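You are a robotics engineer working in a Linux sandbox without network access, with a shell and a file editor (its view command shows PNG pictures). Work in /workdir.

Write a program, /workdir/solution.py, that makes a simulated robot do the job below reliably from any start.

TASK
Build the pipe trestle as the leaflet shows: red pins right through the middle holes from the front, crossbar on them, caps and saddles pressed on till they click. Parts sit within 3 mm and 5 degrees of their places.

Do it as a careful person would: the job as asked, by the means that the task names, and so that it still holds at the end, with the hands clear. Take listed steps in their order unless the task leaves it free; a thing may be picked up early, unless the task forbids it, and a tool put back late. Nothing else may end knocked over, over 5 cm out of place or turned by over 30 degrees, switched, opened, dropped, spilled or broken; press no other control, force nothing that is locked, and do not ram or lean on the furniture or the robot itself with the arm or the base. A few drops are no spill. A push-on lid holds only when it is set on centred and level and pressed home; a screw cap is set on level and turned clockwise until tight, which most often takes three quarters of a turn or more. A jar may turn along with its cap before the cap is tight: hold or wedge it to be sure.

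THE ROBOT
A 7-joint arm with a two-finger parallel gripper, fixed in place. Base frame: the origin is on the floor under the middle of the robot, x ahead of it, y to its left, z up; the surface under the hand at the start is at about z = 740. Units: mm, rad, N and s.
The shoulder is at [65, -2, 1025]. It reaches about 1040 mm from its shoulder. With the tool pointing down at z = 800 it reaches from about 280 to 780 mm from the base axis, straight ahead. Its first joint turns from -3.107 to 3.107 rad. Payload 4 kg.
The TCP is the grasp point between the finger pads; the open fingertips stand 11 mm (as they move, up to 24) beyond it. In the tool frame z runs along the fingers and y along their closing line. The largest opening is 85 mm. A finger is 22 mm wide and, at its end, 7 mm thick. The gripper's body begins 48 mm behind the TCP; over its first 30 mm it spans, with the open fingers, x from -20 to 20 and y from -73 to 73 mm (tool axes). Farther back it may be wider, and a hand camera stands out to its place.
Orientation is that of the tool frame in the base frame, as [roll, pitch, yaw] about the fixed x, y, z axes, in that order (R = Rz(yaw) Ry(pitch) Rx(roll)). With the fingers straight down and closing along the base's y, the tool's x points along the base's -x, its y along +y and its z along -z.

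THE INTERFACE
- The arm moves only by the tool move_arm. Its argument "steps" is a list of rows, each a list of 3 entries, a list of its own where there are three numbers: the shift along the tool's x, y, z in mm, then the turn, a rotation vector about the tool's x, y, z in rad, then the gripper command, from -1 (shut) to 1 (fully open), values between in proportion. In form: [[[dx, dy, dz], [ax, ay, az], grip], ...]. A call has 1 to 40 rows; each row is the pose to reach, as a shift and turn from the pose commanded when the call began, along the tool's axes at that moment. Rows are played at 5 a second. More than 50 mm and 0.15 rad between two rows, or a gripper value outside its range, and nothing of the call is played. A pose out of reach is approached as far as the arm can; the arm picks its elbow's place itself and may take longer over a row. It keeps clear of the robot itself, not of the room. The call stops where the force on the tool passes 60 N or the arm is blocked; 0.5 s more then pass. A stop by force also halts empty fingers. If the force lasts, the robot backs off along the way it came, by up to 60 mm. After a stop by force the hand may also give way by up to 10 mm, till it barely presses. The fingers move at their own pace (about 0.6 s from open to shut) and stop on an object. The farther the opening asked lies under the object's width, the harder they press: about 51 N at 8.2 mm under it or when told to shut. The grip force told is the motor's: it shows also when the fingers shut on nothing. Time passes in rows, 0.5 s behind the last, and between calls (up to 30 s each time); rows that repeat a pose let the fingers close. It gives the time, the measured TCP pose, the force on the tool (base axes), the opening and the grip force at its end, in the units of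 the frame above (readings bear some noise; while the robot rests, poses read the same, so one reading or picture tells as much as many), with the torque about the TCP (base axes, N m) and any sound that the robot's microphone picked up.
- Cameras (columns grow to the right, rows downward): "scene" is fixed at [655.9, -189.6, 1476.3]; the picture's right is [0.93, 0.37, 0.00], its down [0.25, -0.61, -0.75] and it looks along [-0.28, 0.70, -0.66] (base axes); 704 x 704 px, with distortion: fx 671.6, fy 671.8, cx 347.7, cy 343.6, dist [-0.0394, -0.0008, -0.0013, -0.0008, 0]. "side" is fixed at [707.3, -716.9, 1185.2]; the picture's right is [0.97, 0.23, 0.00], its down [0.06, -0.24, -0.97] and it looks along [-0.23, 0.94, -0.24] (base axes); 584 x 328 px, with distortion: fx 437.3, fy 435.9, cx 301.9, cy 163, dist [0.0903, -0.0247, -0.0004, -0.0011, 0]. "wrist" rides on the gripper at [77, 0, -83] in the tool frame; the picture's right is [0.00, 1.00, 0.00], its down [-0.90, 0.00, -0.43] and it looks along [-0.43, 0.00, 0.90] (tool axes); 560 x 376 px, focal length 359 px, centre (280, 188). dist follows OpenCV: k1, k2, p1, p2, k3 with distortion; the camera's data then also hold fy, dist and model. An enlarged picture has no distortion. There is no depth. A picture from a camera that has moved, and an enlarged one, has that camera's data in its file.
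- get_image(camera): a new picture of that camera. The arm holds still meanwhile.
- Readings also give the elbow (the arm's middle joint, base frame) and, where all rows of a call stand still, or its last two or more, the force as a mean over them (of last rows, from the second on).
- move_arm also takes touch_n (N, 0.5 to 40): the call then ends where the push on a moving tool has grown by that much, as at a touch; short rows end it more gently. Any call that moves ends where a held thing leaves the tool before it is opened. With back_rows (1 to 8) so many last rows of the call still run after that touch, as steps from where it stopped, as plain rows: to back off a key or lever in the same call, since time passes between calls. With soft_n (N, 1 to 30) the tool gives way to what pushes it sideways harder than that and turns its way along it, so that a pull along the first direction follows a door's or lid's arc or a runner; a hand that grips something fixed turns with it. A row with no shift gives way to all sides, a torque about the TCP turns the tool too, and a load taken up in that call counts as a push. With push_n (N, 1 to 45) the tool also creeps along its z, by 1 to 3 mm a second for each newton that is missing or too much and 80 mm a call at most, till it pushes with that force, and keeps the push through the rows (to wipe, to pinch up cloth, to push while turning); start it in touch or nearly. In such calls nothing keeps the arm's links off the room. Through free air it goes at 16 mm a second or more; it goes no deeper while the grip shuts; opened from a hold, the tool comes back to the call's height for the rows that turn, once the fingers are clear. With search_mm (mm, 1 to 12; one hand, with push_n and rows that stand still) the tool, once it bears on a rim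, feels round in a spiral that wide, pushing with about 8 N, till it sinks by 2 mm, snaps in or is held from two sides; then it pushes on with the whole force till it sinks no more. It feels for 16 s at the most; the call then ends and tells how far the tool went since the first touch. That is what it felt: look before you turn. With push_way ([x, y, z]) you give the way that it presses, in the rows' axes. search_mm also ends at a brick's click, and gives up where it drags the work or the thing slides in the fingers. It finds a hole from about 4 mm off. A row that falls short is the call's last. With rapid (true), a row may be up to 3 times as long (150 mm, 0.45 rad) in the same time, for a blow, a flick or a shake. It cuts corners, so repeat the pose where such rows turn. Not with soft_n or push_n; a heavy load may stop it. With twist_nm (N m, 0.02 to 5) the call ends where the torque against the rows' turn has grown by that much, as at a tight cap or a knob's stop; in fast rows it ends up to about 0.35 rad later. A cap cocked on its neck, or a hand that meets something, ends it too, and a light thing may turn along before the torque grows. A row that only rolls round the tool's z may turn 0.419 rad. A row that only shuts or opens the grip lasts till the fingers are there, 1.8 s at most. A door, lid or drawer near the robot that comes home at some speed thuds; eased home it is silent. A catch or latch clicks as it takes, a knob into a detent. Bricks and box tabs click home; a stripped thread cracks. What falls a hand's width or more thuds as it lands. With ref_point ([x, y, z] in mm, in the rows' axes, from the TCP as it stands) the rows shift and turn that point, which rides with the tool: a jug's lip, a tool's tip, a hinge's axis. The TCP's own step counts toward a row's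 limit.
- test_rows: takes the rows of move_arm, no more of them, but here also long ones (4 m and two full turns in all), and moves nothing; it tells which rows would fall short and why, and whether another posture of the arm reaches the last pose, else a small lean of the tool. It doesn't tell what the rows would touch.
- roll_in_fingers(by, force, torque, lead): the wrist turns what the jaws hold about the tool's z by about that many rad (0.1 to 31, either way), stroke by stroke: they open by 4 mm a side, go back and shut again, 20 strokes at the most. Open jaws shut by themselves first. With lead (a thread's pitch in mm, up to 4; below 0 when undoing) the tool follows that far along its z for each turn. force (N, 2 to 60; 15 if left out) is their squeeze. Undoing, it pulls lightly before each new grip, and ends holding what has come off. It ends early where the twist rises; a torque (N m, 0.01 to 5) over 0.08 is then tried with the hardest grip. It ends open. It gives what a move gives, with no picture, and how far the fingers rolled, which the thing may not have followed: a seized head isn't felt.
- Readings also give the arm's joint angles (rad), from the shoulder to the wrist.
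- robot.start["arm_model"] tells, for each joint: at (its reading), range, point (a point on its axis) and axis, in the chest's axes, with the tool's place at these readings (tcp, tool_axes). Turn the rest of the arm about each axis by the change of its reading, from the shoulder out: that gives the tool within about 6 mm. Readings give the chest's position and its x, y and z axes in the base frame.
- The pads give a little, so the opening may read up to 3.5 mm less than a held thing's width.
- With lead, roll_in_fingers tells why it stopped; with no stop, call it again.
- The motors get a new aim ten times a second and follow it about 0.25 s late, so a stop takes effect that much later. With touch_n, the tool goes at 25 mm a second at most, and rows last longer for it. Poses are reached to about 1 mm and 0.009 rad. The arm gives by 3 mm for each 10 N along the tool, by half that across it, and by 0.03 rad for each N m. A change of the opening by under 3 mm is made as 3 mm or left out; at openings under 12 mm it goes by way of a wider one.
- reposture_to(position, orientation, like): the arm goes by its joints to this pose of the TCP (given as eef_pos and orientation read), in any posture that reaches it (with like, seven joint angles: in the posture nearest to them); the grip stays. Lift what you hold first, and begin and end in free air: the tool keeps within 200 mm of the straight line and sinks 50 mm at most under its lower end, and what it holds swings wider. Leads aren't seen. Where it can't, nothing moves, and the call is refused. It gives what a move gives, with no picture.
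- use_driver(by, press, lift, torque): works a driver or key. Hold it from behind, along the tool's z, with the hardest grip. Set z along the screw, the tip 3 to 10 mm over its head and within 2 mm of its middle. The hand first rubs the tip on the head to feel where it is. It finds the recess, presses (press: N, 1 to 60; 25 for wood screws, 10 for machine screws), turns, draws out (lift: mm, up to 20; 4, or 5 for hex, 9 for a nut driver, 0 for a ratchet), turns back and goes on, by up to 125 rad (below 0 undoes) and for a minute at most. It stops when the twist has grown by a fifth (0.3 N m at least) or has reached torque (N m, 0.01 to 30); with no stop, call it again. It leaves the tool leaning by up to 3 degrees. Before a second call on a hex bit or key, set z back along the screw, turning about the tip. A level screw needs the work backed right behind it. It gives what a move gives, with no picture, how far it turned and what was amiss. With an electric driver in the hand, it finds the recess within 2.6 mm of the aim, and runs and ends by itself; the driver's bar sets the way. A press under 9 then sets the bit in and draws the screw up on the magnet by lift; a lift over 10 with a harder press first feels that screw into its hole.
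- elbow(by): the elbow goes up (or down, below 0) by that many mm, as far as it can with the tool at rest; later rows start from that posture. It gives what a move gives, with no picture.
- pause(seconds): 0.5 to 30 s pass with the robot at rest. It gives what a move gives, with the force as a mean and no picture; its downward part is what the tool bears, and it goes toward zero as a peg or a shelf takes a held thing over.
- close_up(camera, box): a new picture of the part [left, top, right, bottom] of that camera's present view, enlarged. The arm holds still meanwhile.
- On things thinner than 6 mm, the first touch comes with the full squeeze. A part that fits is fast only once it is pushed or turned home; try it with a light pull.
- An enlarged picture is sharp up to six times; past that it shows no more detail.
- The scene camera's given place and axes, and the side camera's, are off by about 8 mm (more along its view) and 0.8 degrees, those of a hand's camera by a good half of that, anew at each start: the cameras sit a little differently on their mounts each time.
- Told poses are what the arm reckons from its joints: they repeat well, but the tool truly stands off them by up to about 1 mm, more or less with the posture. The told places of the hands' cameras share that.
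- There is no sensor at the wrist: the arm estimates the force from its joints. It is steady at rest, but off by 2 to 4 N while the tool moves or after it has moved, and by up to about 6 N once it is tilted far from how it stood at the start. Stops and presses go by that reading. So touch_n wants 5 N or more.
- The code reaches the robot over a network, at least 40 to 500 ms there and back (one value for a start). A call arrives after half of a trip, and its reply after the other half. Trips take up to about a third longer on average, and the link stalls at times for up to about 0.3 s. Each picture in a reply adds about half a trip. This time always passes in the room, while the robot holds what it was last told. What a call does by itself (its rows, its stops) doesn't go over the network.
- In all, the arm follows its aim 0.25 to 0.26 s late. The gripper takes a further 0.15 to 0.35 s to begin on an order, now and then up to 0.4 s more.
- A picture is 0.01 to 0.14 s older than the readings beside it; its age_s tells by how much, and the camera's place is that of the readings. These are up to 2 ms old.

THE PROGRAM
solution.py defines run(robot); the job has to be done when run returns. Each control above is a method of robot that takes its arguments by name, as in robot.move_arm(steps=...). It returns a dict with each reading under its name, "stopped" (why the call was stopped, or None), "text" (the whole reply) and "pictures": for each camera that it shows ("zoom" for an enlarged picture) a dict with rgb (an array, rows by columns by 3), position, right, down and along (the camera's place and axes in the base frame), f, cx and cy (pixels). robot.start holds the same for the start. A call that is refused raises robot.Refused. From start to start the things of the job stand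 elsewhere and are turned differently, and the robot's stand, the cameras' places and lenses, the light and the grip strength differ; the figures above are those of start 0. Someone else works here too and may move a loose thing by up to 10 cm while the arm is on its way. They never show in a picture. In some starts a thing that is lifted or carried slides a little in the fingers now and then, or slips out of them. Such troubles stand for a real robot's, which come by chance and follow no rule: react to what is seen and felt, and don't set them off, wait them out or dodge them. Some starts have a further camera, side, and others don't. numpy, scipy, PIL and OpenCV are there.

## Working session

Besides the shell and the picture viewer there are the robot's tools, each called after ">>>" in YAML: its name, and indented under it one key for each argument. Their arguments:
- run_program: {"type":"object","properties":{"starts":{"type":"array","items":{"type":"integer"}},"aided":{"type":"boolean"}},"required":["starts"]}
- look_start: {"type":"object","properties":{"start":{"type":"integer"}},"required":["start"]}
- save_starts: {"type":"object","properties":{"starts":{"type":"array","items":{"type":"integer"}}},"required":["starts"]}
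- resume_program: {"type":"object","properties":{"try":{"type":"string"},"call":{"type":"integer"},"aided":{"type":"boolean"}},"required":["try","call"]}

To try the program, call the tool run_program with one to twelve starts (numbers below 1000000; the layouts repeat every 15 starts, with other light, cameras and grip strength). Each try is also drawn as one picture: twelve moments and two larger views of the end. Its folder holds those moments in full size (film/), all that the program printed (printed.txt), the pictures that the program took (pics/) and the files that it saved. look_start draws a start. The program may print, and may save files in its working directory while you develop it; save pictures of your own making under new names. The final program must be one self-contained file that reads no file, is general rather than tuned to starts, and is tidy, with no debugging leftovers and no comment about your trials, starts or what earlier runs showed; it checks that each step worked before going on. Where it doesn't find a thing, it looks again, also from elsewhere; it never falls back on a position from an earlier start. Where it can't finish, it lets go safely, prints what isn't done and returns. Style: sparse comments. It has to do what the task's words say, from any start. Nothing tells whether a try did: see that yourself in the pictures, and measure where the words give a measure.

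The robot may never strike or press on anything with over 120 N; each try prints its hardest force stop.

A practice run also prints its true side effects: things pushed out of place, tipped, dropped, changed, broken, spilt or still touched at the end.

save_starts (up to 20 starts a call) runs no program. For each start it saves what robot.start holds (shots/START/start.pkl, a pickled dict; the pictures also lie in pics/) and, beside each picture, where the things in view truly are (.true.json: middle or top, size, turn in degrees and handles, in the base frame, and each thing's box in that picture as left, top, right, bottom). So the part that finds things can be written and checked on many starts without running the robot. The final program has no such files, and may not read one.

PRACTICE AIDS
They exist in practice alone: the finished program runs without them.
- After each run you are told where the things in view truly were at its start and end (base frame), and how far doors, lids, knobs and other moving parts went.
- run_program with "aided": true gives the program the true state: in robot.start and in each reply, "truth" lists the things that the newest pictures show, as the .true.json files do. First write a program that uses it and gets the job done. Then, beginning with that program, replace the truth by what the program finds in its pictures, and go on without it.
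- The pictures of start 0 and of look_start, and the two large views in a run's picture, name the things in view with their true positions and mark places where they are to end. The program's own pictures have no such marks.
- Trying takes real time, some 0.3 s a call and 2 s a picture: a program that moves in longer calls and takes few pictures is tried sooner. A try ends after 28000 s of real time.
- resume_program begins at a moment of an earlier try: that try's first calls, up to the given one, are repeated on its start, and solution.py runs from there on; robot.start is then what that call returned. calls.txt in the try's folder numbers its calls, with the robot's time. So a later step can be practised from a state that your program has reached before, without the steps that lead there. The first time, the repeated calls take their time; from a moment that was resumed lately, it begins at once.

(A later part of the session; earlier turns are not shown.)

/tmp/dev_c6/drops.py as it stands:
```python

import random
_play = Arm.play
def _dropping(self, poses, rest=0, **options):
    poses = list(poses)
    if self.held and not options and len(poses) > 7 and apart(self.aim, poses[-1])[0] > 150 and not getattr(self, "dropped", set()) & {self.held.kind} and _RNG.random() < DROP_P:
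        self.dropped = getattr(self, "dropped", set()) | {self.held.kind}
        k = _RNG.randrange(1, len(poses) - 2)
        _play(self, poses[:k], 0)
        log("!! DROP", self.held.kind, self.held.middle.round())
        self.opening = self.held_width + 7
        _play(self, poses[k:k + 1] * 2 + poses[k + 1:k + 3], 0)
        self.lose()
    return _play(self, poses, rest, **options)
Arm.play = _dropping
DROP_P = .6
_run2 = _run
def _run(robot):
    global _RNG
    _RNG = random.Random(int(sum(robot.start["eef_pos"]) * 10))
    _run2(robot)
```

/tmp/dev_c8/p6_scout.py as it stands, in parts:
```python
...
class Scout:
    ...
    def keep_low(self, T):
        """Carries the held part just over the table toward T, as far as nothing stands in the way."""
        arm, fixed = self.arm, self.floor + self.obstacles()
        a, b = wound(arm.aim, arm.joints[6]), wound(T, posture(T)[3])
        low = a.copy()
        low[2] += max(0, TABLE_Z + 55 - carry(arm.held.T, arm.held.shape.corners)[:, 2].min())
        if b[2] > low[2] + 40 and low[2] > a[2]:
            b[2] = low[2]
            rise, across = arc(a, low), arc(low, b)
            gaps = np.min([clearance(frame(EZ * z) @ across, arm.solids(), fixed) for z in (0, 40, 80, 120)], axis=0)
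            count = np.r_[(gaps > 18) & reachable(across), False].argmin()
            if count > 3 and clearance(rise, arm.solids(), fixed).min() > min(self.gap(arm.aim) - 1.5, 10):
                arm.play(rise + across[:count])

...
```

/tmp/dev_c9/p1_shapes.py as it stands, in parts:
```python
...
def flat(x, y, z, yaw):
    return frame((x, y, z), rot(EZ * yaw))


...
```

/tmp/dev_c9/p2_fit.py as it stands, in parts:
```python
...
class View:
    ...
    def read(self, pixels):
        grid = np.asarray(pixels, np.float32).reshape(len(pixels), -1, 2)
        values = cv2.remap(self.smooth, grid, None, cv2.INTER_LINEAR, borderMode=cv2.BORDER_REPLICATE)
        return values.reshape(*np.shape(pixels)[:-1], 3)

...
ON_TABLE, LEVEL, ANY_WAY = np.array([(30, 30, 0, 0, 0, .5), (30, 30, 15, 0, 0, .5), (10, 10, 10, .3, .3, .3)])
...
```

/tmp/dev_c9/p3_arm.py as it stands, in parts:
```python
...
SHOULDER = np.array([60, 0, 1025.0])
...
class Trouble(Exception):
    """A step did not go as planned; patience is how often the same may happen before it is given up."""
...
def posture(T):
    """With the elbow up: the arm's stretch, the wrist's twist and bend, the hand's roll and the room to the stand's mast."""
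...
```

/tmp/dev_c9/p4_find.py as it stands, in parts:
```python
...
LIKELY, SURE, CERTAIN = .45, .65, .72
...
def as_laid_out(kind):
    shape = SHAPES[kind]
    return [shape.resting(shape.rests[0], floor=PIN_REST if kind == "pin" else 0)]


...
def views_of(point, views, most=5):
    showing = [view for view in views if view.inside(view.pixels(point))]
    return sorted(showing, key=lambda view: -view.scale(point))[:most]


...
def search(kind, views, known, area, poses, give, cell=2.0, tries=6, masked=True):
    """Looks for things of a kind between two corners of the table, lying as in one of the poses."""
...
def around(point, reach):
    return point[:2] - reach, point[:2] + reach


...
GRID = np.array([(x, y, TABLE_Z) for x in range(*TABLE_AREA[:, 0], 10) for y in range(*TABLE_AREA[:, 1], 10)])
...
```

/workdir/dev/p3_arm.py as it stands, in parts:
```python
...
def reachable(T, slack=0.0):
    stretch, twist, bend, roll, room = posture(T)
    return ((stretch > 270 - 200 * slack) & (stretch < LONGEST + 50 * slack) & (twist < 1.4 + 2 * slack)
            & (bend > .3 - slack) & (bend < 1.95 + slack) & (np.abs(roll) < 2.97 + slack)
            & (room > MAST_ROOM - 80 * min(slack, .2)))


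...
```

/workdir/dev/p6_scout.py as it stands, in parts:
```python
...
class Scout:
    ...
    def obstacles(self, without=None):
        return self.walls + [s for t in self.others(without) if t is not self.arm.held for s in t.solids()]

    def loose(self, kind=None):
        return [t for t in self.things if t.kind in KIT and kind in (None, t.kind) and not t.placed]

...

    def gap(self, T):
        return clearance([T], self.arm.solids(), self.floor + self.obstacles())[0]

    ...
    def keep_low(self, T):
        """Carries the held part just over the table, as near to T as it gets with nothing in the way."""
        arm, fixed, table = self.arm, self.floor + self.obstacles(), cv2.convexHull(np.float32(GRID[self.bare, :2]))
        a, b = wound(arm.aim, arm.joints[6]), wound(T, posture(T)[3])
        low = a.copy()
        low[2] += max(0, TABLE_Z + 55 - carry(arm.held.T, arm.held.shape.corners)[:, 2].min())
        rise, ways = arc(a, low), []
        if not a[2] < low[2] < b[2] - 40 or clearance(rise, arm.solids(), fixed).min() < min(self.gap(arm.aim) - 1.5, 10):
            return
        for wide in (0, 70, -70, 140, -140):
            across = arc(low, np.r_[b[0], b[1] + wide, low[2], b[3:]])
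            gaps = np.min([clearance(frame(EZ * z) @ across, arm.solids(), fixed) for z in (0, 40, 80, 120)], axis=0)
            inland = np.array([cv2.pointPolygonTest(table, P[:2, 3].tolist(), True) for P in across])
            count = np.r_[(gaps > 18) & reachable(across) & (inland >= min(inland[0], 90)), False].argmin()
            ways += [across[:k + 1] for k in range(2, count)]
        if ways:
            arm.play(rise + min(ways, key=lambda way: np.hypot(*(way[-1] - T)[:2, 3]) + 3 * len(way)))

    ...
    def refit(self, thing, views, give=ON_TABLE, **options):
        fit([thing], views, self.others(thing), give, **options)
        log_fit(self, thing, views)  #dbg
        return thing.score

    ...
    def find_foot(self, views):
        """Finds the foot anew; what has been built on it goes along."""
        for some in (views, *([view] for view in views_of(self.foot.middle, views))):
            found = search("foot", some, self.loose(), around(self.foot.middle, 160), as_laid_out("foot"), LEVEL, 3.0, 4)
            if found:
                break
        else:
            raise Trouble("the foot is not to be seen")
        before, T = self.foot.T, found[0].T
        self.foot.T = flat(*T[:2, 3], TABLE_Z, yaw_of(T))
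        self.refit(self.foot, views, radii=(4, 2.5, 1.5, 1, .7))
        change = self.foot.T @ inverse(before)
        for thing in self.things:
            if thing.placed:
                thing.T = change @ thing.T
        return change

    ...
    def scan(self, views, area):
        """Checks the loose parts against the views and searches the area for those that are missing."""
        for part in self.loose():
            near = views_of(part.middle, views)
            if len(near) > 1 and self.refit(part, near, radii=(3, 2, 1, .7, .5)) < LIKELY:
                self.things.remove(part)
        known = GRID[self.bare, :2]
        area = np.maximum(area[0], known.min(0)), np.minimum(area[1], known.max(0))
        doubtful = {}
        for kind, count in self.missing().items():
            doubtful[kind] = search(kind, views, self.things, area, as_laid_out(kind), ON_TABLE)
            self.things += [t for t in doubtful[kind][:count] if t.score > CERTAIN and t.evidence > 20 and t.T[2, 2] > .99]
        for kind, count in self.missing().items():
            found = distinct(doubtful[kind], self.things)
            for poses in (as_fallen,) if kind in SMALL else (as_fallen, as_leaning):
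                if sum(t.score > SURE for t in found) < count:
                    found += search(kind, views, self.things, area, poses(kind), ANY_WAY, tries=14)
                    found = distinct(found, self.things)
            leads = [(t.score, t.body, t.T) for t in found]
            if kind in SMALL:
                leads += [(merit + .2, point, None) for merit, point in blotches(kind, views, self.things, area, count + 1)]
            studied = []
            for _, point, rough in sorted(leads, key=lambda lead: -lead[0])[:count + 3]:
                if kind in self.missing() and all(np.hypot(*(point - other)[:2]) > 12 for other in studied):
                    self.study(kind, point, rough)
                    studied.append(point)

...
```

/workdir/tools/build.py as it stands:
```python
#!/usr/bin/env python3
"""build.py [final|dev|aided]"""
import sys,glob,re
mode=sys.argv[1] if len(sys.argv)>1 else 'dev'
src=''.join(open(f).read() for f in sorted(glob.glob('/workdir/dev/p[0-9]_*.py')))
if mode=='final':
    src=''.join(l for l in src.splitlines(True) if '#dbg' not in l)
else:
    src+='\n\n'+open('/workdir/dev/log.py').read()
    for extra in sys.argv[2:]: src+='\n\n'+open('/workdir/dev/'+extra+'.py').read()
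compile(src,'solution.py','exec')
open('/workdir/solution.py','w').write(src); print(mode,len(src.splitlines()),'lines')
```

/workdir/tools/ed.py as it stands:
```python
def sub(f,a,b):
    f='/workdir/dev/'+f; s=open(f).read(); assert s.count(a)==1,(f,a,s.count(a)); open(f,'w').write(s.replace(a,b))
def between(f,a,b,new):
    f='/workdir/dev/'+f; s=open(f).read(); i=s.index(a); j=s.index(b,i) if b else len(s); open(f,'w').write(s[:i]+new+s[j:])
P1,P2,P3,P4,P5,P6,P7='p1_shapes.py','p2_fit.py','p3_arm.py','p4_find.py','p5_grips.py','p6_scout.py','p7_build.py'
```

```bash
cd /workdir && cat > /tmp/e9.py <<'EOF'
exec(open('/workdir/tools/ed.py').read())
sub(P3,'''    stretch, twist, bend, roll, room = posture(T)
    return ((stretch > 270 - 200 * slack)''','''    stretch, twist, bend, roll, room = posture(T)
    off_body = np.linalg.norm(np.asarray(T)[..., :2, 3] - SHOULDER[:2], axis=-1) > 180 - 100 * slack
    return (off_body & (stretch > 270 - 200 * slack)''')
sub(P6,'''    def gap(self, T):''','''    def inland(self, points):
        """How far inside the table's edge each point lies."""
        table = cv2.convexHull(np.float32(GRID[self.bare, :2]))
        return np.array([cv2.pointPolygonTest(table, point[:2].tolist(), True) for point in points])

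    def gap(self, T):''')
sub(P6,'''        arm, fixed, table = self.arm, self.floor + self.obstacles(), cv2.convexHull(np.float32(GRID[self.bare, :2]))
''','''        arm, fixed = self.arm, self.floor + self.obstacles()
''')
sub(P6,'''            inland = np.array([cv2.pointPolygonTest(table, P[:2, 3].tolist(), True) for P in across])
''','''            inland = self.inland(P[:3, 3] for P in across)
''')
between(P6,'''        for some in (views, *([view]''','''        self.foot.T = flat(*T[:2, 3]''','''        found, area = [], around(self.foot.middle, 160)
        for some in (views, *([view] for view in views_of(self.foot.middle, views))):
            if not any(t.score > CERTAIN for t in found):
                found += search("foot", some, self.loose(), area, as_laid_out("foot"), LEVEL, 3.0, 4)[:1]
        if not found:
            raise Trouble("the foot is not to be seen")
        before, T = self.foot.T, max(found, key=lambda t: t.evidence).T
''')
sub(P6,'''            near = views_of(part.middle, views)
            if len(near) > 1 and self.refit(part, near, radii=(3, 2, 1, .7, .5)) < LIKELY:
                self.things.remove(part)
''','''            near, before = views_of(part.middle, views), part.T
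            if len(near) > 1 and self.refit(part, near, radii=(3, 2, 1, .7, .5)) < SURE:
                part.T = before
                if part.evidence < -3:
                    self.things.remove(part)
''')
sub(P6,'''            studied = []
''','''            leads, studied = [lead for lead in leads if self.inland([lead[1]])[0] > -10], []
''')
EOF
python3 /tmp/e9.py && sed -n '/def find_foot/,/return change/p' dev/p6_scout.py && sed -n '/^def fit/,/^def [a-z]/p' dev/p2_fit.py | head -90
```

```text
    def find_foot(self, views):
        """Finds the foot anew; what has been built on it goes along."""
        found, area = [], around(self.foot.middle, 160)
        for some in (views, *([view] for view in views_of(self.foot.middle, views))):
            if not any(t.score > CERTAIN for t in found):
                found += search("foot", some, self.loose(), area, as_laid_out("foot"), LEVEL, 3.0, 4)[:1]
        if not found:
            raise Trouble("the foot is not to be seen")
        before, T = self.foot.T, max(found, key=lambda t: t.evidence).T
        self.foot.T = flat(*T[:2, 3], TABLE_Z, yaw_of(T))
        self.refit(self.foot, views, radii=(4, 2.5, 1.5, 1, .7))
        change = self.foot.T @ inverse(before)
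        for thing in self.things:
            if thing.placed:
                thing.T = change @ thing.T
        return change
def fit(things, views, others=(), give=ON_TABLE, radii=(1.5, 1, .7, .5, .5), axes=None, camera_give=None):
    """Moves the things (and with camera_give the views' camera) until their edges lie on those seen.

    give tells how far each may shift and turn, along and about the axes (by default the base's).
    """
    axes = np.eye(3) if axes is None else axes
    spread = np.concatenate([np.tile(give, len(things)), np.zeros(6) if camera_give is None else camera_give])
    free, moved = spread > 0, np.zeros(len(spread))
    for radius in radii:
        rows, errors, limits = [], [], []
        for i, thing in enumerate(things):
            solids = [s for other in [*things, *others] if other is not thing for s in other.solids()]
            seen = met = 0
            for view in views:
                X, normal, colour = edge_samples(thing, view, solids)
                if len(X) < 4:
                    continue
                scale = view.scale(thing.middle)
                reach = max(radius * scale, 1.6)
                offset, strength = find_edges(view, view.pixels(X), normal, colour, reach)
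                ok = strength > 5
                seen += len(X)
                met += (np.clip(strength / 10, 0, 1) * (np.abs(offset) < max(view.slack, .45 * scale))).sum()
                Y, R = carry(inverse(view.T), X), view.T[:3, :3]
                g = np.c_[normal, -(normal * Y[:, :2]).sum(1) / Y[:, 2]] * view.f / Y[:, 2:]
                J = np.zeros((len(X), len(spread)))
                J[:, 6 * i:6 * i + 6] = np.hstack([g @ R.T @ axes, np.cross(X - thing.middle, g @ R.T) @ axes])
                J[:, -6:] = -np.hstack([g, np.cross(Y, g)])
                noise = max(.7, .35 * scale) / np.sqrt(np.clip(strength[ok] / 20, 0, 1))
                rows.append(J[ok] / noise[:, None])
                errors.append(offset[ok] / noise)
                limits.append(max(.3 * reach, .45) / noise)
            thing.score, thing.evidence = met / max(seen, 16), met - .45 * seen
        if not rows:
            return
        J, error, limit = np.vstack(rows)[:, free], np.concatenate(errors), np.concatenate(limits)
        prior, delta = 1 / spread[free] ** 2, np.zeros(free.sum())
        for widen in (2, 1.4, 1, 1):
            weight = 1 / (1 + ((error - J @ delta) / (limit * widen)) ** 2) ** 2
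            delta = np.linalg.solve(J.T @ (J * weight[:, None]) + np.diag(prior),
                                    J.T @ (error * weight) - prior * moved[free])
        change = np.zeros(len(spread))
        change[free] = delta
        moved += change
        for thing, (shift, spin) in zip(things, change.reshape(-1, 2, 3)):
            middle = thing.middle
            thing.T = frame(middle + axes @ shift, rot(axes @ spin)) @ shifted(thing.T, -middle)
        if camera_give is not None:
            views[0].camera.fix = views[0].camera.fix @ frame(change[-6:-3], rot(change[-3:]))
```

```bash
cd /workdir && python3 tools/build.py dev && cat tools/drops.sh && cat dev/drops.py
```

```text
dev 1936 lines
#!/bin/bash
# drops.sh RUN : what happened after each drop
for d in /workdir/runs/$1_start*; do echo "== $(basename $d) $(tail -n 1 $d/log.txt) $(grep -E 'Stopped|built|Error' $d/printed.txt | head -1)"; python3 - $d/log.txt <<'P'
import re,sys
out=[]
for l in open(sys.argv[1]):
    n=l.split()[0]
    m=re.search(r'!! DROP (\w+) \[(.*)\]',l)
    if m: out.append('\n  %sDROP %s@%s'%(n,m[1],','.join(m[2].replace('.','').split()))); continue
    m=re.search(r'study#(\d+) (\w+) \[(.*?)\] -> (\w+ \((.*?)\) yaw \S+ tilt (\S+) sc (\S+)|None)',l)
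    if m: out.append('st%s:'%m[1]+('%s/t%.0f/%s'%(','.join('%.0f'%float(v) for v in m[5].split()),float(m[6]),m[7]) if m[5] else 'x')); continue
    m=re.search(r'!! trouble (?:left |right )?(\w+) (.*)',l)
    if m: out.append(n+('SLIP' if 'slipped' in m[2] else '<'+m[2].replace('the '+m[1]+' ','')+'>')); continue
    m=re.search(r'plan .* cost (\S+) rests (\d+) direct False',l)
    if m: out.append('R%.0f'%float(m[1])); continue
    m=re.search(r'misfit (?:left |right )?(\w+) short (\S+) aside (\S+) askew (\S+) score (\S+) clicked (\w)',l)
    if m: out.append(m[1][:3]+('' if abs(float(m[2]))<2.5 and float(m[3])<3 and float(m[5])>.65 else '(%.0f %.0f %s)'%(float(m[2]),float(m[3]),m[5]))); continue
    m=re.search(r'^(\[\d+\]) left (\D*) (\S+) ',l)
    if m and float(m[3])>6: out.append('STOP%.0f'%float(m[3])); continue
    if 'untwisted' in l: out.append('UNTWIST')
print('  '+' '.join(out))
P
done

import random
_play = Arm.play
def _dropping(self, poses, rest=0, **options):
    poses = list(poses)
    if not self.held or options:
        self.fuse = None if not self.held else 1e9
    elif getattr(self, "fuse", None) is None:
        done = getattr(self, "dropped", set())
        self.fuse = _RNG.uniform(4, 50) if self.held.kind not in done and _RNG.random() < DROP_P else 1e9
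    if self.held and not options:
        if self.fuse < len(poses) and self.held.middle[2] > 775:
            self.dropped = getattr(self, "dropped", set()) | {self.held.kind}
            k, self.fuse = max(int(self.fuse), 0), None
            _play(self, poses[:k], 0)
            log("!! DROP", self.held.kind, self.held.middle.round())
            self.opening = self.held_width + 7
            _play(self, poses[k:k + 1] * 2 + poses[k + 1:k + 3], 0)
            self.lose()
        self.fuse -= len(poses)
    return _play(self, poses, rest, **options)
Arm.play = _dropping
DROP_P = .6
_run2 = _run
def _run(robot):
    global _RNG
    _RNG = random.Random(int(sum(robot.start["eef_pos"]) * 10 + robot.start["pictures"]["wrist"]["rgb"].sum() % 1000))
    _run2(robot)
```

>>> run_program:
  starts: [307,124]
  aided: true

```text
start 307: the program ran to its end; ended at 558 s after 270 calls; force stops 0; side effects: none; picture: runs/027_start307/film.png
truly, at the start (base frame, mm): trestle foot middle [548.0, 97.0, 767.0], turned 67.0 degrees; sleeved crossbar middle [400.0, 275.0, 758.0], turned -86.0 degrees; trestle post middle [363.0, 107.0, 825.0], turned -19.0 degrees; locking pin middle [402.0, -196.0, 755.0], turned -90.0 degrees; trestle post middle [504.0, 296.0, 825.0], turned 148.0 degrees; locking pin middle [402.0, -256.0, 755.0], turned -90.0 degrees; post cap middle [489.0, -240.0, 750.0], turned -118.0 degrees; pipe saddle middle [594.0, -191.0, 755.0], turned -77.0 degrees; post cap middle [471.0, -336.0, 750.0], turned -98.0 degrees; pipe saddle middle [633.0, -321.0, 755.0], turned -97.0 degrees; leaflet middle [800.0, -62.0, 873.0], turned -94.0 degrees; pin rest middle [399.0, -226.0, 748.0], turned -90.0 degrees
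truly, at the end (base frame, mm): trestle foot middle [548.0, 97.0, 767.0], turned 67.0 degrees; sleeved crossbar middle [548.0, 97.0, 869.0], turned -113.0 degrees; trestle post middle [508.0, 5.0, 837.0], turned -23.0 degrees; locking pin middle [519.0, 1.0, 846.0], turned 66.0 degrees; trestle post middle [587.0, 189.0, 837.0], turned 67.0 degrees; locking pin middle [598.0, 183.0, 846.0], turned 66.0 degrees; post cap middle [508.0, 5.0, 921.0], turned -113.0 degrees; pipe saddle middle [533.0, 65.0, 883.0], turned 67.0 degrees; post cap middle [587.0, 189.0, 921.0], turned -113.0 degrees; pipe saddle middle [562.0, 131.0, 883.0], turned 66.0 degrees
truly, parts that move: brown sample box lid flap turns from 90 (shut) to 0 (open) degrees: 0 at the start, 0 to 0 on the way, 0 at the end; brown sample box right lid wing turns from 90 (shut) to 0 (open) degrees: 0 at the start, 0 to 0 on the way, 0 at the end; brown sample box left lid wing turns from 90 (shut) to 0 (open) degrees: 0 at the start, 0 to 0 on the way, 0 at the end; brown sample box lid turns from 90 (shut) to 0 (open) degrees: 0 at the start, 0 to 0 on the way, 0 at the end
The trestle is built.

start 124: the program ran to its end; ended at 573 s after 296 calls; force stops 0; side effects: none; picture: runs/027_start124/film.png
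truly, at the start (base frame, mm): trestle foot middle [451.0, 326.0, 767.0], turned 136.0 degrees; sleeved crossbar middle [227.0, 370.0, 758.0], turned 127.0 degrees; trestle post middle [217.0, 266.0, 825.0], turned -104.0 degrees; locking pin middle [545.0, 99.0, 755.0], turned -72.0 degrees; trestle post middle [283.0, 506.0, 825.0], turned 162.0 degrees; locking pin middle [564.0, 42.0, 755.0], turned -72.0 degrees; post cap middle [648.0, 170.0, 750.0], turned 177.0 degrees; pipe saddle middle [687.0, 231.0, 755.0], turned 55.0 degrees; post cap middle [743.0, 181.0, 750.0], turned -73.0 degrees; pipe saddle middle [782.0, 281.0, 755.0], turned -10.0 degrees; leaflet middle [623.0, 521.0, 873.0], turned -47.0 degrees; pin rest middle [551.0, 69.0, 748.0], turned -72.0 degrees
truly, at the end (base frame, mm): trestle foot middle [451.0, 326.0, 767.0], turned 136.0 degrees; sleeved crossbar middle [451.0, 326.0, 869.0], turned -44.0 degrees; trestle post middle [523.0, 257.0, 837.0], turned -134.0 degrees; locking pin middle [531.0, 266.0, 846.0], turned 136.0 degrees; trestle post middle [379.0, 395.0, 837.0], turned 136.0 degrees; locking pin middle [387.0, 403.0, 846.0], turned 136.0 degrees; post cap middle [523.0, 257.0, 921.0], turned 136.0 degrees; pipe saddle middle [477.0, 301.0, 883.0], turned -43.0 degrees; post cap middle [379.0, 395.0, 921.0], turned -44.0 degrees; pipe saddle middle [424.0, 351.0, 883.0], turned 137.0 degrees; leaflet middle [623.0, 521.0, 873.0], turned -47.0 degrees
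truly, parts that move: brown sample box lid flap turns from 90 (shut) to 0 (open) degrees: 0 at the start, 0 to 0 on the way, 0 at the end; brown sample box left lid wing turns from 90 (shut) to 0 (open) degrees: 0 at the start, 0 to 0 on the way, 0 at the end; brown sample box right lid wing turns from 90 (shut) to 0 (open) degrees: 0 at the start, 0 to 0 on the way, 0 at the end; brown sample box lid turns from 90 (shut) to 0 (open) degrees: 0 at the start, 0 to 0 on the way, 0 at the end
The trestle is built.
```

```bash
cd /workdir && python3 tools/build.py dev drops
```

```text
dev 1966 lines
```

>>> run_program:
  starts: [308,309,310,311,312,313,314,315]
  aided: true

```text
start 308: the program ran to its end; ended at 264 s after 139 calls; force stops 0; side effects: none; picture: runs/028_start308/film.png
truly, at the start (base frame, mm): trestle foot middle [443.0, 298.0, 767.0], turned 6.0 degrees; sleeved crossbar middle [228.0, 413.0, 758.0], turned -150.0 degrees; trestle post middle [357.0, 552.0, 825.0], turned 101.0 degrees; locking pin middle [474.0, 68.0, 755.0], turned -48.0 degrees; trestle post middle [186.0, 507.0, 825.0], turned -174.0 degrees; locking pin middle [515.0, 23.0, 755.0], turned -48.0 degrees; post cap middle [583.0, 152.0, 750.0], turned 86.0 degrees; pipe saddle middle [688.0, 267.0, 755.0], turned -46.0 degrees; post cap middle [639.0, 236.0, 750.0], turned -19.0 degrees; pipe saddle middle [746.0, 238.0, 755.0], turned -30.0 degrees; pin rest middle [492.0, 43.0, 748.0], turned -48.0 degrees
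truly, at the end (base frame, mm): trestle foot middle [443.0, 298.0, 767.0], turned 6.0 degrees; sleeved crossbar middle [228.0, 413.0, 758.0], turned -150.0 degrees; trestle post middle [713.0, 60.0, 825.0], turned 5.0 degrees; locking pin middle [474.0, 68.0, 755.0], turned -48.0 degrees; trestle post middle [186.0, 507.0, 825.0], turned -174.0 degrees; locking pin middle [515.0, 23.0, 755.0], turned -48.0 degrees; post cap middle [583.0, 152.0, 750.0], turned 86.0 degrees; pipe saddle middle [688.0, 267.0, 755.0], turned -46.0 degrees; post cap middle [639.0, 236.0, 750.0], turned -19.0 degrees; pipe saddle middle [746.0, 238.0, 755.0], turned -30.0 degrees; pin rest middle [492.0, 43.0, 748.0], turned -48.0 degrees
truly, parts that move: brown sample box lid flap turns from 90 (shut) to 0 (open) degrees: 0 at the start, 0 to 0 on the way, 0 at the end; brown sample box left lid wing turns from 90 (shut) to 0 (open) degrees: 0 at the start, 0 to 0 on the way, 0 at the end; brown sample box lid turns from 90 (shut) to 0 (open) degrees: 0 at the start, 0 to 0 on the way, 0 at the end
left post: the post does not go in
left post: the hand did not get to its place
left post: the hand did not get to its place
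left post: the hand did not get to its place
left post: the hand did not get to its place
left post: the hand did not get to its place
Stopped: the left post could not be fitted. Not done: left post, right post, left pin, right pin, crossbar, left cap, right cap, left saddle, right saddle

start 309: the program ran to its end; ended at 1468 s after 639 calls; force stops 0; side effects: none; picture: runs/028_start309/film.png
truly, at the start (base frame, mm): trestle foot middle [393.0, 294.0, 767.0], turned 14.0 degrees; sleeved crossbar middle [175.0, 486.0, 758.0], turned 10.0 degrees; trestle post middle [67.0, 594.0, 825.0], turned 74.0 degrees; locking pin middle [509.0, 115.0, 755.0], turned -54.0 degrees; trestle post middle [568.0, 408.0, 825.0], turned 155.0 degrees; locking pin middle [545.0, 67.0, 755.0], turned -54.0 degrees; post cap middle [592.0, 257.0, 750.0], turned -46.0 degrees; pipe saddle middle [687.0, 323.0, 755.0], turned -56.0 degrees; post cap middle [671.0, 227.0, 750.0], turned -10.0 degrees; pipe saddle middle [764.0, 271.0, 755.0], turned -32.0 degrees; leaflet middle [555.0, 614.0, 873.0], turned -43.0 degrees; pin rest middle [524.0, 89.0, 748.0], turned -54.0 degrees
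truly, at the end (base frame, mm): trestle foot middle [393.0, 294.0, 767.0], turned 14.0 degrees; sleeved crossbar middle [393.0, 294.0, 869.0], turned 14.0 degrees; trestle post middle [490.0, 318.0, 837.0], turned 14.0 degrees; locking pin middle [299.0, 259.0, 846.0], turned 14.0 degrees; trestle post middle [295.0, 270.0, 837.0], turned 104.0 degrees; locking pin middle [493.0, 306.0, 846.0], turned 14.0 degrees; post cap middle [688.0, 324.0, 775.0], turned -58.0 degrees; pipe saddle middle [688.0, 324.0, 755.0], turned -58.0 degrees; post cap middle [295.0, 270.0, 921.0], turned -76.0 degrees; pipe saddle middle [764.0, 271.0, 755.0], turned -32.0 degrees
truly, parts that move: brown sample box lid flap turns from 90 (shut) to 0 (open) degrees: 0 at the start, 0 to 0 on the way, 0 at the end; brown sample box left lid wing turns from 90 (shut) to 0 (open) degrees: 0 at the start, 0 to 0 on the way, 0 at the end; brown sample box lid turns from 90 (shut) to 0 (open) degrees: 0 at the start, 0 to 0 on the way, 0 at the end; brown sample box right lid wing turns from 90 (shut) to 0 (open) degrees: 0 at the start, 0 to 0 on the way, 0 at the end
right pin: the pin slipped out of the fingers
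crossbar: the crossbar slipped out of the fingers
left cap: the cap slipped out of the fingers
right cap: the cap is not to be seen
right cap: the cap is not to be seen
right cap: the cap is not to be seen
Stopped: the right cap could not be fitted. Not done: right cap, left saddle, right saddle

start 310: the program ran to its end; ended at 623 s after 331 calls; force stops 0; side effects: none; picture: runs/028_start310/film.png
truly, at the start (base frame, mm): trestle foot middle [512.0, -19.0, 767.0], turned -90.0 degrees; sleeved crossbar middle [359.0, -70.0, 758.0], turned 118.0 degrees; trestle post middle [568.0, 202.0, 825.0], turned -13.0 degrees; locking pin middle [415.0, -251.0, 755.0], turned -102.0 degrees; trestle post middle [612.0, 270.0, 825.0], turned 151.0 degrees; locking pin middle [403.0, -309.0, 755.0], turned -102.0 degrees; post cap middle [513.0, -293.0, 750.0], turned 118.0 degrees; pipe saddle middle [543.0, -217.0, 755.0], turned -66.0 degrees; post cap middle [459.0, -387.0, 750.0], turned -104.0 degrees; pipe saddle middle [700.0, -355.0, 755.0], turned 34.0 degrees; pin rest middle [406.0, -279.0, 748.0], turned -102.0 degrees; leaflet middle [751.0, -63.0, 873.0], turned -97.0 degrees
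truly, at the end (base frame, mm): trestle foot middle [512.0, -19.0, 767.0], turned -90.0 degrees; sleeved crossbar middle [512.0, -19.0, 869.0], turned 90.0 degrees; trestle post middle [513.0, 81.0, 837.0], turned -90.0 degrees; locking pin middle [501.0, 81.0, 846.0], turned -91.0 degrees; trestle post middle [511.0, -119.0, 837.0], turned 90.0 degrees; locking pin middle [500.0, -119.0, 846.0], turned -91.0 degrees; post cap middle [513.0, 81.0, 921.0], turned 179.0 degrees; pipe saddle middle [513.0, 17.0, 883.0], turned 90.0 degrees; post cap middle [511.0, -119.0, 921.0], turned -90.0 degrees; pipe saddle middle [512.0, -55.0, 883.0], turned 90.0 degrees; leaflet middle [751.0, -63.0, 873.0], turned -97.0 degrees; pin rest middle [406.0, -279.0, 748.0], turned -102.0 degrees
truly, parts that move: brown sample box lid flap turns from 90 (shut) to 0 (open) degrees: 0 at the start, 0 to 0 on the way, 0 at the end; brown sample box left lid wing turns from 90 (shut) to 0 (open) degrees: 0 at the start, 0 to 0 on the way, 0 at the end; brown sample box lid turns from 90 (shut) to 0 (open) degrees: 0 at the start, 0 to 0 on the way, 0 at the end; brown sample box right lid wing turns from 90 (shut) to 0 (open) degrees: 0 at the start, 0 to 0 on the way, 0 at the end
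crossbar: the crossbar slipped out of the fingers
right cap: the cap slipped out of the fingers
left saddle: the saddle slipped out of the fingers
The trestle is built.

start 311: the program ran to its end; ended at 1915 s after 747 calls; force stops 0; side effects: none; picture: runs/028_start311/film.png
truly, at the start (base frame, mm): trestle foot middle [487.0, 280.0, 767.0], turned 49.0 degrees; sleeved crossbar middle [298.0, 337.0, 758.0], turned -114.0 degrees; trestle post middle [326.0, 583.0, 825.0], turned -135.0 degrees; locking pin middle [501.0, 81.0, 755.0], turned -22.0 degrees; trestle post middle [213.0, 646.0, 825.0], turned -114.0 degrees; locking pin middle [557.0, 58.0, 755.0], turned -22.0 degrees; post cap middle [579.0, 230.0, 750.0], turned 26.0 degrees; pipe saddle middle [685.0, 230.0, 755.0], turned 36.0 degrees; post cap middle [630.0, 10.0, 750.0], turned -71.0 degrees; pipe saddle middle [764.0, 164.0, 755.0], turned -33.0 degrees; pin rest middle [528.0, 66.0, 748.0], turned -22.0 degrees
truly, at the end (base frame, mm): trestle foot middle [487.0, 280.0, 767.0], turned 49.0 degrees; sleeved crossbar middle [488.0, 281.0, 863.0], turned -131.0 degrees; trestle post middle [422.0, 206.0, 837.0], turned -131.0 degrees; locking pin middle [432.0, 198.0, 846.0], turned -129.0 degrees; trestle post middle [553.0, 357.0, 837.0], turned -131.0 degrees; locking pin middle [678.0, 160.0, 749.0], turned 23.0 degrees; post cap middle [423.0, 207.0, 921.0], turned 49.0 degrees; pipe saddle middle [691.0, 331.0, 755.0], turned -140.0 degrees; post cap middle [554.0, 358.0, 921.0], turned -41.0 degrees; pipe saddle middle [465.0, 255.0, 880.0], turned 49.0 degrees; pin rest middle [529.0, 66.0, 748.0], turned -22.0 degrees
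truly, parts that move: brown sample box lid flap turns from 90 (shut) to 0 (open) degrees: 0 at the start, 0 to 0 on the way, 0 at the end; brown sample box left lid wing turns from 90 (shut) to 0 (open) degrees: 0 at the start, 0 to 0 on the way, 0 at the end
left pin: the pin slipped out of the fingers
crossbar: the crossbar slipped out of the fingers
crossbar: the crossbar is not where it was
left saddle: the saddle slipped out of the fingers
right saddle: the saddle is not to be seen
right saddle: the saddle is not to be seen
right saddle: the saddle is not to be seen
Stopped: the right saddle could not be fitted. Not done: right saddle

start 312: the program ran to its end; ended at 818 s after 402 calls; force stops 0; side effects: none; picture: runs/028_start312/film.png
truly, at the start (base frame, mm): trestle foot middle [471.0, 344.0, 767.0], turned 46.0 degrees; sleeved crossbar middle [241.0, 511.0, 758.0], turned -149.0 degrees; trestle post middle [167.0, 743.0, 825.0], turned 169.0 degrees; locking pin middle [496.0, 189.0, 755.0], turned -52.0 degrees; trestle post middle [381.0, 611.0, 825.0], turned -133.0 degrees; locking pin middle [533.0, 142.0, 755.0], turned -52.0 degrees; post cap middle [586.0, 256.0, 750.0], turned -167.0 degrees; pipe saddle middle [667.0, 352.0, 755.0], turned -78.0 degrees; post cap middle [607.0, 120.0, 750.0], turned -50.0 degrees; pipe saddle middle [719.0, 293.0, 755.0], turned -30.0 degrees; pin rest middle [512.0, 163.0, 748.0], turned -52.0 degrees
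truly, at the end (base frame, mm): trestle foot middle [471.0, 345.0, 767.0], turned 46.0 degrees; sleeved crossbar middle [472.0, 345.0, 869.0], turned -134.0 degrees; trestle post middle [541.0, 416.0, 837.0], turned 136.0 degrees; locking pin middle [410.0, 265.0, 846.0], turned 52.0 degrees; trestle post middle [401.0, 273.0, 837.0], turned -134.0 degrees; locking pin middle [549.0, 408.0, 846.0], turned 45.0 degrees; post cap middle [401.0, 273.0, 921.0], turned -134.0 degrees; pipe saddle middle [446.0, 320.0, 883.0], turned -134.0 degrees; post cap middle [541.0, 416.0, 921.0], turned 46.0 degrees; pipe saddle middle [496.0, 371.0, 883.0], turned 46.0 degrees; pin rest middle [508.0, 164.0, 748.0], turned -50.0 degrees
truly, parts that move: brown sample box lid flap turns from 90 (shut) to 0 (open) degrees: 0 at the start, 0 to 0 on the way, 0 at the end; brown sample box lid turns from 90 (shut) to 0 (open) degrees: 0 at the start, 0 to 0 on the way, 0 at the end; brown sample box right lid wing turns from 90 (shut) to 0 (open) degrees: 0 at the start, 0 to 0 on the way, 0 at the end
right post: the post slipped out of the fingers
left pin: the pin slipped out of the fingers
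crossbar: the crossbar slipped out of the fingers
left saddle: the saddle slipped out of the fingers
The trestle is built.

start 313: the program ran to its end; ended at 1080 s after 500 calls; force stops 0; side effects: none; picture: runs/028_start313/film.png
truly, at the start (base frame, mm): trestle foot middle [364.0, 304.0, 767.0], turned 131.0 degrees; sleeved crossbar middle [140.0, 507.0, 758.0], turned -52.0 degrees; trestle post middle [303.0, 495.0, 825.0], turned -112.0 degrees; locking pin middle [532.0, 128.0, 755.0], turned -46.0 degrees; trestle post middle [314.0, 639.0, 825.0], turned 123.0 degrees; locking pin middle [573.0, 84.0, 755.0], turned -46.0 degrees; post cap middle [488.0, 314.0, 750.0], turned -68.0 degrees; pipe saddle middle [574.0, 304.0, 755.0], turned -44.0 degrees; post cap middle [597.0, 215.0, 750.0], turned -66.0 degrees; pipe saddle middle [684.0, 211.0, 755.0], turned -9.0 degrees
truly, at the end (base frame, mm): trestle foot middle [364.0, 304.0, 767.0], turned 131.0 degrees; sleeved crossbar middle [363.0, 304.0, 869.0], turned -49.0 degrees; trestle post middle [429.0, 229.0, 837.0], turned -139.0 degrees; locking pin middle [438.0, 237.0, 846.0], turned 131.0 degrees; trestle post middle [297.0, 379.0, 837.0], turned 131.0 degrees; locking pin middle [306.0, 387.0, 846.0], turned 132.0 degrees; post cap middle [429.0, 229.0, 921.0], turned -49.0 degrees; pipe saddle middle [387.0, 277.0, 883.0], turned 131.0 degrees; post cap middle [297.0, 379.0, 921.0], turned -49.0 degrees; pipe saddle middle [339.0, 331.0, 883.0], turned 131.0 degrees; leaflet middle [615.0, 530.0, 873.0], turned -41.0 degrees
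truly, parts that move: brown sample box lid flap turns from 90 (shut) to 0 (open) degrees: 0 at the start, 0 to 0 on the way, 0 at the end; brown sample box lid turns from 90 (shut) to 0 (open) degrees: 0 at the start, 0 to 0 on the way, 0 at the end; brown sample box left lid wing turns from 90 (shut) to 0 (open) degrees: 0 at the start, 0 to 0 on the way, 0 at the end; brown sample box right lid wing turns from 90 (shut) to 0 (open) degrees: 0 at the start, 0 to 0 on the way, 0 at the end
right pin: the pin slipped out of the fingers
crossbar: the crossbar slipped out of the fingers
crossbar: the crossbar slipped out of the fingers
left saddle: the saddle slipped out of the fingers
left saddle: the saddle is not where it was
The trestle is built.

start 314: the program ran to its end; ended at 1155 s after 500 calls; force stops 0; side effects: none; picture: runs/028_start314/film.png
truly, at the start (base frame, mm): trestle foot middle [482.0, -4.0, 767.0], turned 84.0 degrees; sleeved crossbar middle [352.0, 208.0, 758.0], turned -104.0 degrees; trestle post middle [584.0, -154.0, 825.0], turned 88.0 degrees; locking pin middle [363.0, -282.0, 755.0], turned -84.0 degrees; trestle post middle [602.0, -40.0, 825.0], turned -133.0 degrees; locking pin middle [369.0, -342.0, 755.0], turned -84.0 degrees; post cap middle [518.0, -252.0, 750.0], turned -102.0 degrees; pipe saddle middle [589.0, -264.0, 755.0], turned -116.0 degrees; post cap middle [500.0, -368.0, 750.0], turned -92.0 degrees; pipe saddle middle [676.0, -367.0, 755.0], turned -157.0 degrees; pin rest middle [362.0, -312.0, 748.0], turned -84.0 degrees; nut carton middle [460.0, -545.0, 749.0], turned -3.0 degrees
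truly, at the end (base frame, mm): trestle foot middle [482.0, -4.0, 767.0], turned 84.0 degrees; sleeved crossbar middle [482.0, -4.0, 869.0], turned -96.0 degrees; trestle post middle [471.0, -104.0, 837.0], turned 84.0 degrees; locking pin middle [483.0, -104.0, 846.0], turned 84.0 degrees; trestle post middle [492.0, 95.0, 837.0], turned -96.0 degrees; locking pin middle [504.0, 94.0, 846.0], turned 84.0 degrees; post cap middle [471.0, -104.0, 921.0], turned -96.0 degrees; pipe saddle middle [478.0, -39.0, 883.0], turned -95.0 degrees; post cap middle [492.0, 95.0, 921.0], turned -96.0 degrees; pipe saddle middle [485.0, 32.0, 883.0], turned -97.0 degrees; leaflet middle [793.0, -28.0, 873.0], turned -107.0 degrees
truly, parts that move: brown sample box lid flap turns from 90 (shut) to 0 (open) degrees: 0 at the start, 0 to 0 on the way, 0 at the end; brown sample box left lid wing turns from 90 (shut) to 0 (open) degrees: 0 at the start, 0 to 0 on the way, 0 at the end; brown sample box lid turns from 90 (shut) to 0 (open) degrees: 0 at the start, 0 to 0 on the way, 0 at the end; brown sample box right lid wing turns from 90 (shut) to 0 (open) degrees: 0 at the start, 0 to 0 on the way, 0 at the end
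left pin: the pin slipped out of the fingers
crossbar: the crossbar slipped out of the fingers
left saddle: the saddle slipped out of the fingers
The trestle is built.

start 315: the program ran to its end; ended at 1396 s after 608 calls; force stops 0; side effects: none; picture: runs/028_start315/film.png
truly, at the start (base frame, mm): trestle foot middle [503.0, 413.0, 767.0], turned -131.0 degrees; sleeved crossbar middle [372.0, 602.0, 758.0], turned -73.0 degrees; trestle post middle [349.0, 409.0, 825.0], turned -137.0 degrees; locking pin middle [552.0, 274.0, 755.0], turned -59.0 degrees; trestle post middle [191.0, 669.0, 825.0], turned -108.0 degrees; locking pin middle [582.0, 223.0, 755.0], turned -59.0 degrees; post cap middle [592.0, 366.0, 750.0], turned -29.0 degrees; pipe saddle middle [667.0, 394.0, 755.0], turned -46.0 degrees; post cap middle [674.0, 313.0, 750.0], turned 116.0 degrees; pipe saddle middle [756.0, 399.0, 755.0], turned -146.0 degrees; pin rest middle [564.0, 247.0, 748.0], turned -59.0 degrees
truly, at the end (base frame, mm): trestle foot middle [503.0, 413.0, 767.0], turned -131.0 degrees; sleeved crossbar middle [503.0, 413.0, 869.0], turned -131.0 degrees; trestle post middle [569.0, 489.0, 837.0], turned -131.0 degrees; locking pin middle [560.0, 497.0, 846.0], turned -133.0 degrees; trestle post middle [438.0, 338.0, 837.0], turned -131.0 degrees; locking pin middle [429.0, 346.0, 846.0], turned -133.0 degrees; post cap middle [569.0, 489.0, 921.0], turned -41.0 degrees; pipe saddle middle [667.0, 394.0, 755.0], turned -46.0 degrees; post cap middle [530.0, 460.0, 762.0], turned 78.0 degrees; pipe saddle middle [756.0, 399.0, 755.0], turned -146.0 degrees
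truly, parts that move: brown sample box lid flap turns from 90 (shut) to 0 (open) degrees: 0 at the start, 0 to 0 on the way, 0 at the end; brown sample box left lid wing turns from 90 (shut) to 0 (open) degrees: 0 at the start, 0 to 0 on the way, 0 at the end; brown sample box lid turns from 90 (shut) to 0 (open) degrees: 0 at the start, 0 to 0 on the way, 0 at the end; brown sample box right lid wing turns from 90 (shut) to 0 (open) degrees: 0 at the start, 0 to 0 on the way, 0 at the end; brown sample box left back ear turns from 90 (shut) to 0 (open) degrees: 0 at the start, 0 to 0 on the way, 0 at the end; brown sample box left side turns from 90 (shut) to 0 (open) degrees: 0 at the start, 0 to 0 on the way, 0 at the end; brown sample box back wall turns from 90 (shut) to 0 (open) degrees: -0 at the start, -0 to -0 on the way, -0 at the end
right post: the post slipped out of the fingers
right cap: the cap slipped out of the fingers
right cap: the cap is not to be seen
right cap: the cap is not to be seen
right cap: the cap is not to be seen
Stopped: the right cap could not be fitted. Not done: right cap, left saddle, right saddle
```

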